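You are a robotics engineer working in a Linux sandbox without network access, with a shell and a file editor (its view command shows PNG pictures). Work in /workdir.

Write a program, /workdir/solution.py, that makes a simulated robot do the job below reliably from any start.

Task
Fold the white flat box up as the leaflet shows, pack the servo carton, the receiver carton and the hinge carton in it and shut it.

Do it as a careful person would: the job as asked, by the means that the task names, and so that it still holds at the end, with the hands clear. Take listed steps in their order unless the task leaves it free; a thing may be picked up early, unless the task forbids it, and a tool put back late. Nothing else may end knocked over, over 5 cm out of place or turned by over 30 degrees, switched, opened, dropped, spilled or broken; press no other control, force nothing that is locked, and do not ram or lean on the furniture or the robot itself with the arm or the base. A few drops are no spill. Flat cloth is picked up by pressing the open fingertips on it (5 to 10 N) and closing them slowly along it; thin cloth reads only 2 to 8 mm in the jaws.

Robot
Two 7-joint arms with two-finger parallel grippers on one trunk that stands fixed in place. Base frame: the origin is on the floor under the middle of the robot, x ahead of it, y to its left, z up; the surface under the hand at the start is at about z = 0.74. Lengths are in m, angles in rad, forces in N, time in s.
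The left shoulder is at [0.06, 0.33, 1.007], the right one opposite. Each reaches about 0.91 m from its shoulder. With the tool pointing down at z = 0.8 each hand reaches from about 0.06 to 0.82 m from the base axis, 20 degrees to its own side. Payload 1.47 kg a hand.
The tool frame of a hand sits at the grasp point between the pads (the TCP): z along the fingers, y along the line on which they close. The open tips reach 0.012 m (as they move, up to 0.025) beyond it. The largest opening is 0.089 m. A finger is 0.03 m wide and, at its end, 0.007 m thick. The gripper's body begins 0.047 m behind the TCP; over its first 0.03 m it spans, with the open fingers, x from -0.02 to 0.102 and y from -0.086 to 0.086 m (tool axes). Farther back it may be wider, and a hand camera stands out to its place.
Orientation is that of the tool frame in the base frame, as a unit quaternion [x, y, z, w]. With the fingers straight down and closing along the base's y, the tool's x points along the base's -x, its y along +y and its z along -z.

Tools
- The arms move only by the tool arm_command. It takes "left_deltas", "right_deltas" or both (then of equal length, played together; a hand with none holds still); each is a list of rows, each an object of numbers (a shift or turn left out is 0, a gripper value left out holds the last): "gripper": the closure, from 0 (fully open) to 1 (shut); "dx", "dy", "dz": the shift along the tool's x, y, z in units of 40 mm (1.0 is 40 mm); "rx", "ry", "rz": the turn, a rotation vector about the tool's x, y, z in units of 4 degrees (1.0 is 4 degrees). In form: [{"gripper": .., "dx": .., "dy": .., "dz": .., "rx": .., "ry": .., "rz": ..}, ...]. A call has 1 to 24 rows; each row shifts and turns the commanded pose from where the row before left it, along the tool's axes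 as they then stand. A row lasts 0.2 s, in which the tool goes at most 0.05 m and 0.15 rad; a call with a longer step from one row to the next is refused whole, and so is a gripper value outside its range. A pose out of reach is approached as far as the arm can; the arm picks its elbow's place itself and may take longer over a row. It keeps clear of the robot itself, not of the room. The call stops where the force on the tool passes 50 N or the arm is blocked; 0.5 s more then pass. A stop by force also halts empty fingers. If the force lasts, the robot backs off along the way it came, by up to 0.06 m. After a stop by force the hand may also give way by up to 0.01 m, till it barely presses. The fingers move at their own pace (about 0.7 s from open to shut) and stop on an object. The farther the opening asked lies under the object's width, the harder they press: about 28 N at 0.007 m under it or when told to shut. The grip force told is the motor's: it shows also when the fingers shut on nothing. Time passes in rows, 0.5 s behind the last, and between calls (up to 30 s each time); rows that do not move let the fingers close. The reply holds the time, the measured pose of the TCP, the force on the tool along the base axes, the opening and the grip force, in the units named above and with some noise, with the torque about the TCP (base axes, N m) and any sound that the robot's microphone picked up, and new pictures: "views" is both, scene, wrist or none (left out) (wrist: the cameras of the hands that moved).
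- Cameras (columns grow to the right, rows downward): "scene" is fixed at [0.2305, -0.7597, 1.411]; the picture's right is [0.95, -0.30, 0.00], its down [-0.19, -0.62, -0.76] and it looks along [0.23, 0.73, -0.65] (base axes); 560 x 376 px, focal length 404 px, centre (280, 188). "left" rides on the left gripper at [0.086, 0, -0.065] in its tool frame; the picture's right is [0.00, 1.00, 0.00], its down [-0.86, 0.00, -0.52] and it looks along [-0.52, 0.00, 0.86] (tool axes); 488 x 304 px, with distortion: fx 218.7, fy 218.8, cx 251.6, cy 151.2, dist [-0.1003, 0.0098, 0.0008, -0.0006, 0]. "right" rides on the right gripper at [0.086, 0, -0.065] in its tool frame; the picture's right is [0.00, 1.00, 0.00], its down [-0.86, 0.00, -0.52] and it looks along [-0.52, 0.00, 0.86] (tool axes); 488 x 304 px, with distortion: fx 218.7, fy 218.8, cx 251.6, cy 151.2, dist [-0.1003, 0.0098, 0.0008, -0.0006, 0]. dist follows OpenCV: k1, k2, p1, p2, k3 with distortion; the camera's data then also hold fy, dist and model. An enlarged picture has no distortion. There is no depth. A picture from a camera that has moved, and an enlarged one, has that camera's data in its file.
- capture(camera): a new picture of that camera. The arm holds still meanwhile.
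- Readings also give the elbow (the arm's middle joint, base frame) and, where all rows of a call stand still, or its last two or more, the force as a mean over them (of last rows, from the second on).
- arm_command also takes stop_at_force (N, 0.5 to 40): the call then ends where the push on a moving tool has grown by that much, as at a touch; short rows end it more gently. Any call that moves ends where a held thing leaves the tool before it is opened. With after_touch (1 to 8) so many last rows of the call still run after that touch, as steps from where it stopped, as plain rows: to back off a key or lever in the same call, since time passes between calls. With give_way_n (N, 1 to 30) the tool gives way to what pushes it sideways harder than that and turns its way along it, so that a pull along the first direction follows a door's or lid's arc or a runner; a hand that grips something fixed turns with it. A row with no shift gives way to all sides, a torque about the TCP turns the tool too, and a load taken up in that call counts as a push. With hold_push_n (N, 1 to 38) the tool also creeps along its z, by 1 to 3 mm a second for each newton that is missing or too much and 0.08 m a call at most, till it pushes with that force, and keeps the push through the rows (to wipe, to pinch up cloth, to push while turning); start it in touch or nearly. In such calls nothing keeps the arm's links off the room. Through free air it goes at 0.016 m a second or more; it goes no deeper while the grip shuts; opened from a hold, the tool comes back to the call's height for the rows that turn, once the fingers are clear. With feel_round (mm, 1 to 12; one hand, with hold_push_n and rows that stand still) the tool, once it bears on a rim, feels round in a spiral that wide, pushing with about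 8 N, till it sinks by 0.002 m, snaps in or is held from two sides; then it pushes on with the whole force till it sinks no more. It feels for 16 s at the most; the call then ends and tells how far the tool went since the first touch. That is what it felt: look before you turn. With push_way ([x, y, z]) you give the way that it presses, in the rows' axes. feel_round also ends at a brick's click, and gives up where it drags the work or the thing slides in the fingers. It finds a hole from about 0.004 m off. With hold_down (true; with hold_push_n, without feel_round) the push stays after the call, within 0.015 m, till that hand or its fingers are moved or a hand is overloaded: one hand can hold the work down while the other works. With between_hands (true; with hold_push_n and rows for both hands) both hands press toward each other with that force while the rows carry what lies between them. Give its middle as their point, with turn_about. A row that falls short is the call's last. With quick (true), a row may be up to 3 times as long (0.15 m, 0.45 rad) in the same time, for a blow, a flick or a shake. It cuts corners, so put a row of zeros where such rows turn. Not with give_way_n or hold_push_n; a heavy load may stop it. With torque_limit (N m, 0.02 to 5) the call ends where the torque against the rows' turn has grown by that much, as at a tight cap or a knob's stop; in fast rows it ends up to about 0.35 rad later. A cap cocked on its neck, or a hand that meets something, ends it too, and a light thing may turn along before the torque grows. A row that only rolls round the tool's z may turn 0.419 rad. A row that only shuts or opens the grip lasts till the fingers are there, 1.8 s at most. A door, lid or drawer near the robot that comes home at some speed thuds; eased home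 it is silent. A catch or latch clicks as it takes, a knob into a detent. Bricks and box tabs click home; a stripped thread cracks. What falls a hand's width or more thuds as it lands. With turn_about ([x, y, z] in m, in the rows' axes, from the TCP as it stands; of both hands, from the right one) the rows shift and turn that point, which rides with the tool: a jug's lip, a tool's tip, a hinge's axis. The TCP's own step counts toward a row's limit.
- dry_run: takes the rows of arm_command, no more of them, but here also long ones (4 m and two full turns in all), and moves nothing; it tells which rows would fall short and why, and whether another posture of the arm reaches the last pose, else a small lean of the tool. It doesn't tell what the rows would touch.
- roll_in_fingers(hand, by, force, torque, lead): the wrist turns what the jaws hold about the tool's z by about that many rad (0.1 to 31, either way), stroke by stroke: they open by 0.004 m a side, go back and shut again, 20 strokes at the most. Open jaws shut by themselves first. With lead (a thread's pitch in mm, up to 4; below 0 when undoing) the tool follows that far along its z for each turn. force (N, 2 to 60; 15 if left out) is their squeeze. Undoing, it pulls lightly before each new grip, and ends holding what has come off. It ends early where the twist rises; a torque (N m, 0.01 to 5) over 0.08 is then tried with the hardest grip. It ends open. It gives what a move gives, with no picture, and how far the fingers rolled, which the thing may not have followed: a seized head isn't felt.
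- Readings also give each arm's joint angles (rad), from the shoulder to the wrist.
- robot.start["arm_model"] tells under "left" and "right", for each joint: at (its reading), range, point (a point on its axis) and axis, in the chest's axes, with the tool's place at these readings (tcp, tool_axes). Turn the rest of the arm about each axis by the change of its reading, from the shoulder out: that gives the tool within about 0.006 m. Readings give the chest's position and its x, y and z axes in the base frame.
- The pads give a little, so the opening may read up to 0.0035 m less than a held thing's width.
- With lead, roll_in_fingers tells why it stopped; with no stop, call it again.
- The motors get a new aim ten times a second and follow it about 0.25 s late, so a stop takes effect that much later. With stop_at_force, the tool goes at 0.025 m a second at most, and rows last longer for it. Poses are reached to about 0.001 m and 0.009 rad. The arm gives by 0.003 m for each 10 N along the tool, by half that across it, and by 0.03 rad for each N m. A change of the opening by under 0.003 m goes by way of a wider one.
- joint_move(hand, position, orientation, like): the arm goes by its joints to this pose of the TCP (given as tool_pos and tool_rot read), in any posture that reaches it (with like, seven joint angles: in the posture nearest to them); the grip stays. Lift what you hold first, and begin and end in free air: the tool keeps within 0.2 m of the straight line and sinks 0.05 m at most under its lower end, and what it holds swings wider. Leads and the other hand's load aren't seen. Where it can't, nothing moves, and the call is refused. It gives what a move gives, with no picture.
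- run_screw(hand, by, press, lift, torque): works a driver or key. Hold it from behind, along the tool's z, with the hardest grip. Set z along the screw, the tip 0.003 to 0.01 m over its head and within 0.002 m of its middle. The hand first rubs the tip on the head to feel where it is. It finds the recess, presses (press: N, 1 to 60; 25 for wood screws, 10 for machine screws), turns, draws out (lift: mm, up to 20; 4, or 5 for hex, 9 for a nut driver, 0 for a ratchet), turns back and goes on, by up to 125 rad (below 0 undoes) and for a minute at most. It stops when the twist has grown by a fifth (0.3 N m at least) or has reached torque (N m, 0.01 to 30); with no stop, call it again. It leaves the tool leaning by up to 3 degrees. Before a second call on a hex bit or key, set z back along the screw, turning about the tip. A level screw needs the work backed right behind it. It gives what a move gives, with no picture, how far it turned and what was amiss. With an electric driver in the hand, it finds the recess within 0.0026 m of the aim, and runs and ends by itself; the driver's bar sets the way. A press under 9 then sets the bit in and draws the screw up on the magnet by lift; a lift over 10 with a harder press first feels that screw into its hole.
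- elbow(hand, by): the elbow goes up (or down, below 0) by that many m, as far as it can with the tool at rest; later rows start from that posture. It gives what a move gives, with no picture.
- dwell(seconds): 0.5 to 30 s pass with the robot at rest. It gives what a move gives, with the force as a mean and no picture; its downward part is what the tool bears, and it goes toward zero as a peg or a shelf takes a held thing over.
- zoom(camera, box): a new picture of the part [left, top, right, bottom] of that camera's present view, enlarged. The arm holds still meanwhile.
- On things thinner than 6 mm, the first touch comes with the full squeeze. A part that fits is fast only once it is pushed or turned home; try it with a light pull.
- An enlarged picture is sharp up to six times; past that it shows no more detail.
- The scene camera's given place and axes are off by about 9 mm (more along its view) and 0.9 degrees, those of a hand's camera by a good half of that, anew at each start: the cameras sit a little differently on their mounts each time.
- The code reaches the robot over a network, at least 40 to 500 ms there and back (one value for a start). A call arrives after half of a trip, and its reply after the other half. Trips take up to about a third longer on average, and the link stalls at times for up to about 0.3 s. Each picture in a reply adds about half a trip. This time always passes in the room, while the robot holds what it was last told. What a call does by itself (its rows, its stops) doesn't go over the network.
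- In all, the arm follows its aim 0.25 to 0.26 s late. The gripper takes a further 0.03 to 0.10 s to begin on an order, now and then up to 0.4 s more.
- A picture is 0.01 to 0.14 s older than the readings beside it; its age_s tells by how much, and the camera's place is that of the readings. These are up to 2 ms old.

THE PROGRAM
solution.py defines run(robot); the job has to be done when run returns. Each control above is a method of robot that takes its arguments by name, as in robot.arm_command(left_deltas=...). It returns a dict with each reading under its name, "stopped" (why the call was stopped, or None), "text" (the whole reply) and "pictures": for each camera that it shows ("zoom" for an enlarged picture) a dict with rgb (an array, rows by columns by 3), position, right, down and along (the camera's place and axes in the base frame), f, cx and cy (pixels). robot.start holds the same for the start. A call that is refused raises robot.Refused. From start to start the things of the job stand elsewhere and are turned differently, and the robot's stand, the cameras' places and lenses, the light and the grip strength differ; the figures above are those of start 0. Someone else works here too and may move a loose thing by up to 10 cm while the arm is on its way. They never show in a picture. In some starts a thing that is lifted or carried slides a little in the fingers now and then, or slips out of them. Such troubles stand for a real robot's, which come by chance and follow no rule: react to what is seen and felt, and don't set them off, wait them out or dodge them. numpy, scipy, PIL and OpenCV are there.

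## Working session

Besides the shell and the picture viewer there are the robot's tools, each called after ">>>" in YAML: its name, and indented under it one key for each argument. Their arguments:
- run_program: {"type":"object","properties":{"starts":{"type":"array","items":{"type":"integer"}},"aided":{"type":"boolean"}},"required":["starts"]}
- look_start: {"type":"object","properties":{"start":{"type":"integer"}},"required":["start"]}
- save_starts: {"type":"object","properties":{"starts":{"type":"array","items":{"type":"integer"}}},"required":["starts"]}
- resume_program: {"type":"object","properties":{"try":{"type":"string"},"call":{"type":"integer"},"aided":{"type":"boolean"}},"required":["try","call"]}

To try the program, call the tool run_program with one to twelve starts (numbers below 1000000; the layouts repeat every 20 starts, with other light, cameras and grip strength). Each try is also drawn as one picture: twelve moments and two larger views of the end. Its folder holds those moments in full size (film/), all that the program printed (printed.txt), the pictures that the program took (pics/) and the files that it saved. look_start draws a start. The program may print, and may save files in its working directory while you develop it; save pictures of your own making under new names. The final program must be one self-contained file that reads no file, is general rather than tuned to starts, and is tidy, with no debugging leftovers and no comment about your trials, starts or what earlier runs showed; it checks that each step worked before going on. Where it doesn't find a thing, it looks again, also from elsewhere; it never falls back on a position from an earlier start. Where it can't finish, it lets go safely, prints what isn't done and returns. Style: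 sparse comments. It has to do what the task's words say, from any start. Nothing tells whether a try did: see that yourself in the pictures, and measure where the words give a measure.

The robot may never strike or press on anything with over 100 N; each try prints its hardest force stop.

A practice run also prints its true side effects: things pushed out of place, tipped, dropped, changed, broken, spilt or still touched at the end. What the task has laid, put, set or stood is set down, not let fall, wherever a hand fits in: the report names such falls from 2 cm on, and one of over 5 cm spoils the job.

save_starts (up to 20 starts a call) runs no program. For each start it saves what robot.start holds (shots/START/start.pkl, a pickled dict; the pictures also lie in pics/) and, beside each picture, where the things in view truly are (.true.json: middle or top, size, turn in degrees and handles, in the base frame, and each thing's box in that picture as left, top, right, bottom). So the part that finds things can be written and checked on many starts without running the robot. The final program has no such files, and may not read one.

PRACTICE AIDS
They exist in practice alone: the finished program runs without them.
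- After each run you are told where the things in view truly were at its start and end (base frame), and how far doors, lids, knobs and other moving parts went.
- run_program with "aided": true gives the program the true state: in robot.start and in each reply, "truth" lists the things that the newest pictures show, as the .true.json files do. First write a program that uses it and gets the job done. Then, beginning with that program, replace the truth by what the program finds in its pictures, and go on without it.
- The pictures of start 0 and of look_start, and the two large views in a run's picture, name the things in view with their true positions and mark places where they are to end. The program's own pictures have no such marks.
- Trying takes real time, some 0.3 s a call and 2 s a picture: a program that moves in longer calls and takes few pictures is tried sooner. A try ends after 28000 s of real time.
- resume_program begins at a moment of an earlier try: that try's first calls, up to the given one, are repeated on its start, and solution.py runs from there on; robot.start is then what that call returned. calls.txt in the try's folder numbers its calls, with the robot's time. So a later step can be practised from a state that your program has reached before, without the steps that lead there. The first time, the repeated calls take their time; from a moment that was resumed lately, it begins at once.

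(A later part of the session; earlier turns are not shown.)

```bash
cd /workdir && sed -n 880,1320p solution.py
```

```text
            start = 75
            if fold is not catch:
                rig.move(hand, catch.arc(40, r), catch.pad(length - 4, 15), fold.pad(length - 4, 15), stride=15)
                start = 30
        self.box.expect(panel, 0.6 * angle)
        asked = angle + 4
        push = rig.feel(hand, *[fold.arc(a, r) for a in steps(start, asked, 8)], stride=8)
        for _ in range(4):
            missing = angle - fold.angle(rig.pose(hand))
            if missing < 1.5 or np.linalg.norm(push) > 24:
                break
            asked += min(10, 1.3 * missing)
            push = rig.feel(hand, fold.arc(asked, r))
        if wait:
            rig.wait(wait)
        rig.move(hand, *[fold.arc(a, r) for a in steps(asked, 0.6 * angle - 25, 12)], stride=12)

    def fold_side(self, sx):
        def overbend(angle):
            self.raise_panel("right", ("side", sx), catch, fold, 53.5, angle)
            # The flat front and back walls have bent the ears outward.
            for sy in (-1, 1):
                self.box.expect(("ear", sx, sy), -33)

        catch, fold = (Crease(self, (96.5 * sx, y), 90 - 90 * sx, -90) for y in (32, -35))
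        if self.box.bend["ear", sx, -1] < 20:
            self.fold_until(("side", sx), 85, 149, overbend, ("right", 96 * sx, -120, -90))

    def fold_ear(self, hand, sx, sy):
        """Sweeps the ear in with the shut fingers, low down, where the soft side wall is stiffest."""
        def peg(a):
            axes = stance(0, 22 * sin(max(a, 0)), 90 * sy)
            along, out = vec(-sx * sin(a), sy * cos(a), 0), vec(sx * cos(a), sy * sin(a), 0)
            girth = (np.array([(15, 6), (8, 12.5)]) @ np.abs(out @ axes[:, :2])).max()
            return self.at(vec(97 * sx, 78.3 * sy, 10) + 42 * along + (1.5 + girth) * out, axes, 0)

        def overbend(angle):
            start = self.at((148 * sx, 108 * sy, 10), stance(0), 0)
            rig.travel(hand, start)
            rig.move(hand, start)
            self.box.expect(ear, 88)
            rig.feel(hand, *[peg(a) for a in steps(-30, angle, 10)], stride=10)
            rig.wait(3)
            rig.move(hand, *[peg(a) for a in steps(angle, 60, 15)], stride=15)

        rig, ear = self.rig, ("ear", sx, sy)
        self.fold_until(ear, 82 - 3 * sy, 153, overbend, (hand, 0, 130 * sy, 90 * sy))

    def fold_sides(self):
        if self.box.bend["side", -1] < 10:
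            self.square_up()
        self.park("right")
        self.hold("left", 45, 22, 50)
        for sx in (-1, 1):
            self.fold_side(sx)
        for sx in (1, -1):
            self.fold_ear("right", sx, -1)

    def roll_front(self):
        """Lifts the front wall by its inner wall, sweeps it upright and squeezes the two together."""
        def grip(a, lean, gap=0.0):
            axes = stance(0, lean, 90)
            return self.at(vec(0, 81.7 + 59.7 * cos(a), 1.5 + 59.7 * sin(a)) - 25 * axes[:, 2], axes, gap)

        def sweep(a, r=49):
            return wall.arc(a, r, lean=32 + a / 5, gap=OPEN)

        rig, box, hand, wall = self.rig, self.box, "left", Crease(self, (20, 81.7), 90, 0)
        if box.bend["front"] < 18:
            self.hover(hand, (0, 165, 0), stance(0, 20, 90), 40)
            self.pinch(hand, grip(box.bend["front"], 20))
            box.expect("front", 28)
            box.expect("inner", 60)
            rig.feel(hand, *[grip(a, 20 - a / 2) for a in steps(0, 60, 6)], stride=8)
            rig.feel(hand, *[grip(a, -5) for a in steps(60, 30, 10)], grip(30, -5, OPEN), stride=10)
            self.look(hand, "front")
        else:
            self.inspect(hand, 60, 150, 0, "front")
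        if box.bend["front"] < 18:
            raise Failed("the front wall did not come up")
        start = max(12, box.bend["front"] - 20)
        for panel, bend in (("front", 50), ("top", 5), ("inner", 70)):
            box.expect(panel, bend)
        rig.feel(hand, sweep(start, 76), *map(sweep, steps(start, 87, 8)), stride=10)
        for lean in (50, 0):
            rig.feel(hand, wall.arc(87, 49, lean=lean, gap=43))
        for r, z, gap in (3.5, 40, 43), (3.5, 31, 35), (3.5, 25, 26.5), (2.5, 18, 22), (2, 18, 14):
            rig.feel(hand, wall.pad(r, z, 0, gap))
            if rig.pose(hand).gap > 48:
                raise Failed("the inner wall is wedged between the fingers")
        for panel, bend in (("front", 90), ("top", 60), ("inner", 120)):
            box.expect(panel, bend)

    def press_top(self):
        rig, axes = self.rig, stance(-90, 15, 0)
        way = [self.at(tip, axes, 0) for tip in ((90, -24, 110), (78, 76, 88), (68, 76, 68))]
        rig.rise("right")
        rig.move("right", *way)
        rig.press("right", self.at((68, 76, 58), axes, 0), 27)
        if rig.pose("right").tip[2] > TABLE + 55.8:
            rig.bear("right", 35)
        rig.wait(3)
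        rig.move("right", rig.pose("right").with_gap(0), *way[::-1])

    def nudge_side(self, sx):
        """Pushes a side upright, so that its ear no longer props up the top of the front wall."""
        def pad(x):
            return self.at((sx * (x - 20), -45, 35), stance(-90, 25, -90), 40)

        rig = self.rig
        rig.travel("right", pad(112))
        rig.move("right", pad(112))
        for x in (99, 97.5, 96):
            if sx * rig.feel("right", pad(x))[0] > 4 or rig.clicks:
                break
        rig.move("right", pad(108))

    def latch_front(self):
        """With the double wall loosely between the fingers, the tilted palm presses its top down."""
        rig, hand, tilted = self.rig, "left", stance(0, 45, 180)
        rig.feel(hand, self.at((20, 78.6, 18), stance(0), 0))
        rig.feel(hand, self.at((20, 78.6, 18), stance(0), 20))
        rig.feel(hand, self.at((-10, 78.6, 30), tilted, 20), stride=8)
        rig.feel(hand, self.at((-10, 78.6, 28), tilted, 8.5))
        rig.press(hand, self.at((-10, 78.6, 18), tilted, 8.5), 25)
        self.press_top()
        if not rig.clicks:
            for sx in (-1, 1):
                self.nudge_side(sx)
            self.press_top()
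        rig.feel(hand, rig.pose(hand).with_gap(8.5), stride=8)
        rig.feel(hand, self.at((-10, 78.6, 22), tilted, 40))
        rig.rise(hand, 160)

    def fold_front(self):
        rig, box = self.rig, self.box
        self.park("left")
        self.hold("right", -24, 28, 70)
        if box.bend["front"] < 10:
            for sx in (1, -1):
                self.fold_ear("left", sx, 1)
            crease = Crease(self, (0, 138), 90, 0)
            self.fold_until("inner", 55, 121, partial(self.raise_panel, "left", "inner", crease, crease, 53),
                            ("left", 60, 170, 0))
        if box.bend["top"] < 30 or box.bend["front"] < 75:
            rig.clicks = 0
            self.roll_front()
        else:
            astride = self.at((20, 70, 18), stance(0), 60)
            rig.travel("left", astride)
            rig.move("left", astride, stride=10)
        self.latch_front()
        if not rig.clicks:
            raise Failed("the front wall's tabs did not click home")
        tray = ["front", "top", "inner", ("side", -1), ("side", 1), ("ear", -1, 1), ("ear", 1, 1)]
        for panel in tray:
            box.expect(panel, 90, 4)
        self.inspect("left", 0, 130, 90)
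        if box.bend["front"] < 82:
            raise Failed("the front wall did not stay up")
        for panel in tray:
            box.expect(panel, 90, 0)

    def check_back_ears(self):
        """An ear that stands out over the back wall would keep it from rising."""
        box, ears = self.box, [("ear", sx, -1) for sx in (-1, 1)]
        for ear in ears:
            box.expect(ear, box.bend[ear])
        self.park("left")
        self.inspect("right", 0, -130, -90)
        if min(box.bend[ear] for ear in ears) < 84:
            self.fold_sides()

    def fold_lid_edges(self):
        self.rig.travel("right", self.at((-60, -330, 150), stance(-90), 40))
        self.hold("left", -190, 28, 50)
        # The flap is left springy, so that it holds the lid shut.
        crease = Crease(self, (0, -287.4), -90, 0)
        self.fold_until("flap", 40, 100, partial(self.raise_panel, "right", "flap", crease, crease, 44, wait=0),
                        ("right", 60, -310, 0))
        for sx in (-1, 1):
            catch, fold = (Crease(self, (92.6 * sx, y), 90 - 90 * sx, -90) for y in (-202, -250))
            self.fold_until(("wing", sx), 91, 159, partial(self.raise_panel, "right", ("wing", sx), catch, fold, 45),
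                            ("right", 92 * sx, -330, -90))

    def on_lid(self, wall, slope, d, lean, gap, off=0.0):
        """The front fingertip on the outside of the lid, d from its crease. A shut lid has slope 0."""
        hinge = vec(0, -81.7 - 52.8 * cos(wall), 1.5 + 52.8 * sin(wall))
        along, out = vec(0, cos(slope), sin(slope)), vec(0, -sin(slope), cos(slope))
        finger = hinge + d * along + (off + 1.5 + 2.5 * abs(sin(slope - lean))) * out
        return self.at(finger - (gap / 2 + 2.5) * vec(0, cos(lean), sin(lean)), stance(0, lean, -90), gap)

    def behind_lid(self, a, gap=0.0, d=130.0):
        return self.on_lid(min(a, 90), 180 - a, d, max(50, 81 - 0.35 * a), gap)

    def way_behind_lid(self):
        return self.at((0, -325, 160), stance(0, 45, -90), 0), self.behind_lid(18, d=180), self.behind_lid(18)

    def raise_back(self):
        """Lifts the back wall and the lid by the flap, then pushes them upright from behind."""
        def grip(a, gap=0.0, s=22.0):
            axes = stance(0, 33 - 0.7 * a, -90)
            return self.at(vec(0, -81.7 - 207 * cos(a), 1.5 + 207 * sin(a)) - s * axes[:, 2], axes, gap)

        rig, box, hand = self.rig, self.box, "right"
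        self.hold("left", -10, 15, 70, 20)
        if box.bend["back"] < 16:
            self.hover(hand, (0, -330, 0), stance(0, 33, -90), 40)
            start = box.bend["back"]
            self.pinch(hand, grip(start))
            box.expect("back", 22)
            rig.feel(hand, *[grip(a) for a in steps(start, 64, 4)], stride=15)
            rig.wait(2)
            rig.feel(hand, *[grip(a) for a in steps(64, 34, 6)], grip(34, 50), stride=25)
            rig.move(hand, grip(34, 50, 80))
            self.look(hand, "back")
            if box.bend["back"] < 16:
                raise Failed("the back wall did not come up")
        else:
            rig.travel(hand, self.way_behind_lid()[0], 280)
        rig.move(hand, *self.way_behind_lid())
        box.expect("back", 40)
        rig.feel(hand, *[self.behind_lid(a) for a in steps(18, 102, 6)], stride=20)
        rig.wait(3)
        rig.move(hand, *[self.behind_lid(a) for a in steps(102, 26, 10)], *self.way_behind_lid()[::-1], stride=30)
        self.inspect("left", 40, -30, 0, "back")
        if box.bend["back"] < 28:
            raise Failed("the back wall's crease did not take")

    # Packing

    def grasps(self, view, carton):
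        """The ways to take a carton from above: how awkward each is, its camera heading and its offset."""
        box, foot = self.box, carton.foot
        clutter = (view.saturation > 0.3).astype("f4")
        cv2.fillConvexPoly(clutter, cv2.convexHull(view.project(carton.corners()).round().astype("i4")), 0)
        for skewed, quarter, offset in product((False, True), range(4), (0, -10, 10)):
            camera = ((box.yaw if skewed else carton.yaw) + 90 * quarter + 180) % 360 - 180
            gap = carton.opening(camera)
            fingers, knuckles = (foot + lattice(offset + vec(-16, 0, 16), np.r_[-beside, beside]) @ turn(Z, camera).T
                                 for beside in (gap / 2 + np.arange(0, 13, 4), gap / 2 + np.arange(-10, 31, 10)))
            sight, lens = foot + 45 * heading(camera), foot + (offset + 100) * heading(camera) + 50 * Z
            cost = skewed + (gap + abs(offset)) / 40 + abs(camera) / 500 + 4 * view.share(clutter, fingers)
            # Far back, the camera's mount may meet the leaflet.
            cost += (lens[0] > self.table_edge + 410) * view.share(view.warmth > 0.07, lens[None])
            for points, weight in (fingers, 0.3), (knuckles, 0.1), (sight, 0.03):
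                cost += weight * max(6 - np.min(box.room(points) * np.sign(box.room(foot))), 0)
            if -170 < camera < 125:
                yield cost, camera, offset

    def approach(self, name, view, carton):
        """Brings the open fingers above the carton, following it if it is not where it seemed."""
        def above(height):
            camera = planned_camera + (carton.yaw - planned.yaw + 90) % 180 - 90
            tip = carton.centre + offset * heading(camera)
            return Pose(tip, stance(camera), carton.opening(camera)).at_height(height)

        for _ in range(4):
            (_, planned_camera, offset), planned, seen = min(self.grasps(view, carton)), carton, False
            self.rig.travel("left", above(110))
            for height in (110, 64):
                self.rig.move("left", above(height))
                view = self.eyes.look("left")
                if now := self.eyes.find_carton(view, name, carton):
                    carton, seen = now, now.is_like(planned)
                    if not seen:
                        break
            if seen:
                self.rig.move("left", above(64), stride=10)
                return carton, offset
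        raise Failed(f"the {name} carton is not where it was")

    def pick(self, name, carton):
        rig = self.rig
        rig.grope("left", rig.aim["left"].at_height(5.5))
        self.source = rig.pose("left").moved(Z).with_gap(0)
        rig.move("left", self.source, still=5)
        if rig.pose("left").gap < 13:
            raise Failed(f"the fingers missed the {name} carton")
        view = self.eyes.look("left")
        in_sight = self.box.room(view.eye) * self.box.room(carton.foot) > 0
        if in_sight and abs(view.end_shift(carton, self.source.axes[:, 0], *CARTONS[name][1])) > 15:
            raise Failed(f"the {name} carton is gripped off its middle")
        rig.laden = True

    def carry(self, name, pose):
        self.rig.move("left", pose.at_height(self.source.tip[2] - TABLE + 72), stride=20)
        if self.rig.pose("left").gap < 13:
            raise Failed(f"the {name} carton has slipped from the fingers")

    def set_down(self):
        rig = self.rig
        rig.move("left", rig.aim["left"].at_height(60), stride=10)
        for _ in range(2):
            rig.grope("left", rig.aim["left"].at_height(4))
            if rig.pose("left").tip[2] < self.source.tip[2] + 10:
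                break
        rig.laden = False
        now = rig.pose("left")
        rig.move("left", now.with_gap(now.gap + 10), still=4)
        rig.move("left", rig.aim["left"].at_height(110))

    def free_spot(self, width):
        """A place on the box's floor with room for the held carton and the fingers."""
        def clearance(spot):
            return min([1.0, *[carton.distance(self.box.place(needed + spot)) for carton in self.packed]])

        needed = np.vstack([lattice(np.linspace(-1, 1, 5) * (47 - width / 2), (-width / 2, 0, width / 2)),
                            lattice((-15, 0, 15), (-width / 2 - 18, width / 2 + 18))])
        if width > 45:
            return max(lattice((-53, 53, 0), (-2,)), key=clearance)
        return max((vec(0, 23, 0), *lattice((-48, 48), (-25, 23)), vec(0, -25, 0)), key=clearance)

    def lies_well(self, carton):
        """Whether the carton is in the box, clear of where the wings and the flap come down."""
        return bool(carton) and self.box.room(carton.corners()).min() > 12

    def pack(self, name):
        view, (carton,) = self.find_cartons(name)
        if self.lies_well(carton) and min(self.grasps(view, carton))[0] > 2.5:
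            return self.packed.append(carton)
        carton, offset = self.approach(name, view, carton)
        self.pick(name, carton)
        spot = self.free_spot(self.rig.pose("left").gap) + offset * X
        for pose in (self.source, self.at((0, 130 * (self.box.room(self.source.tip) < 0), 0), stance(0), 0),
                     self.at(spot, stance(0), 0)):
            self.carry(name, pose)
        self.look("left")
        self.carry(name, self.at(spot, stance(0), 0))
        self.set_down()
        for viewpoint in (50, 0, 0), (0, 40, 90):
            carton = self.eyes.find_carton(self.inspect("left", *viewpoint), name)
            if self.lies_well(carton):
                return self.packed.append(carton)
        raise Failed(f"the {name} carton does not lie well in the box")

    # Shutting

    def on_flap(self, slope, pitch, r):
        """A corner of the shut fingertips on the outside of the flap, which points down by pitch."""
        hinge = vec(0, -81.7 + 152.9 * cos(slope), 54.3 + 152.9 * sin(slope))
        corner = hinge + r * vec(0, cos(pitch), -sin(pitch)) + 1.5 * vec(0, sin(pitch), cos(pitch))
        axes = stance(90, 25, 90)
        return self.at(corner + 15 * axes[:, 0], axes, 0)

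    def shut(self):
        """The right hand lowers the lid, its rear finger keeping the back wall up; the left tucks the flap in."""
        def lid(slope):
            lean = np.interp(slope, (0, 33, 42, 54), (8, 41, 38, 50))
            return self.on_lid(90, slope, np.interp(slope, (42, 85), (82, 130)), lean, OPEN)

        def lower(start, end, stride):
            if np.linalg.norm(rig.feel("right", *map(lid, steps(start, end, 3)), stride=stride)) > 12:
                rig.move("right", *map(lid, steps(end, 90, 5)), *upright[::-1], stride=15)
                box.expect("lid", 0.6 * (76 - end))
                raise Failed("the lid jams")

        rig, box = self.rig, self.box
        self.hold("left", 83.2, 28, 0, 20, z=48.8)
        rig.travel("right", self.way_behind_lid()[0], 280)
        rig.move("right", *self.way_behind_lid())
        upright = [self.behind_lid(a, OPEN * (a - 30) / 60) for a in steps(24, 90, 6)]
        rig.feel("right", *upright, stride=20)
        for start, end in ((90, 60), (60, 42), (42, 37), (37, 33)):
            lower(start, end, 15)
        rig.feel("left", rig.pose("left"), self.at((0, 92, 62), stance(90, 28, 90), 0),
                 self.at((0, 150, 90), stance(90, 25, 90), 0), stride=12)
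        lower(33, 23, 10)
        rig.feel("left", self.at((0, 150, 125), stance(90, 25, 90), 0), self.on_flap(23, -15, 27), stride=20)
        rig.feel("left", *[self.on_flap(23, pitch, 27) for pitch in steps(0, 110, 10)])
        slopes = [*steps(23, 12, 1.4), 12, 12, 12]
        rig.play({"right": [lid(slope) for slope in slopes],
                  "left": [self.on_flap(slope, 110, min(27, 7 + slope)) for slope in slopes]})
        rig.feel("left", rig.aim["left"].moved(box.axes @ vec(0, 25, 8)))
        rig.move("left", self.at((0, 150, 100), stance(90, 25, 90), 0))
        lower(12, 2, 4)
        for panel in box.panels:
            box.expect(panel, 90, 8 * (panel in ("back", "lid")))
        on_top = self.at((0, 55, 59), stance(90, 10, 90), 0)
        rig.move("left", on_top.at_height(90))
        rig.feel("left", on_top)
        rig.wait(4)
        rig.feel("right", self.on_lid(90, 2, 76, 12, OPEN, 20))
        self.park("left")
        self.check_shut()

    def check_shut(self):
        """Seen low from behind, only a lid that stands open shows beyond the front wall."""
        self.rig.wait(5)
        self.inspect("right", 0, -130, -90, "lid")
        self.park("right")
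        if self.eyes.doubt["lid"] < 3 and self.box.bend["back"] + self.box.bend["lid"] < 175:
            raise Failed("the lid does not stay down")

    # The whole job

    def let_go(self):
        rig = self.rig
        if rig.laden and rig.pose("left").gap > 13:
            with suppress(*self.troubles):
                self.carry("held", self.source)
                self.set_down()
        rig.laden = False
        for hand in sorted(HANDS, key=lambda hand: rig.force(hand)[2]):
            with suppress(*self.troubles):
                rig.withdraw(hand)

    def attempt(self, step):
        for _ in range(3):
            try:
                return step()
            except self.troubles as trouble:
                print(f"Trying again: {trouble}.")
            self.let_go()
            self.find_box()
        step()

    def stages(self):
        return [("finding the box", self.survey),
                ("folding up the sides", self.fold_sides),
                ("folding up the front wall", self.fold_front),
                ("bringing the lid within reach", self.shift),
                ("checking the back ears", self.check_back_ears),
                ("folding the wings and the flap", self.fold_lid_edges),
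                ("folding up the back wall", self.raise_back),
                *[(f"packing the {name} carton", partial(self.pack, name)) for name in CARTONS],
                ("shutting the lid", self.shut)]


def run(robot):
    job = Job(robot)
    stages = job.stages()
    try:
        while stages:
            job.attempt(stages[0][1])
            stages.pop(0)
    except job.troubles as trouble:
        job.let_go()
        print(f"Giving up: {trouble}. Not done: {', '.join(name for name, _ in stages)}.")
    else:
        print("The box is folded, packed and shut.")
```

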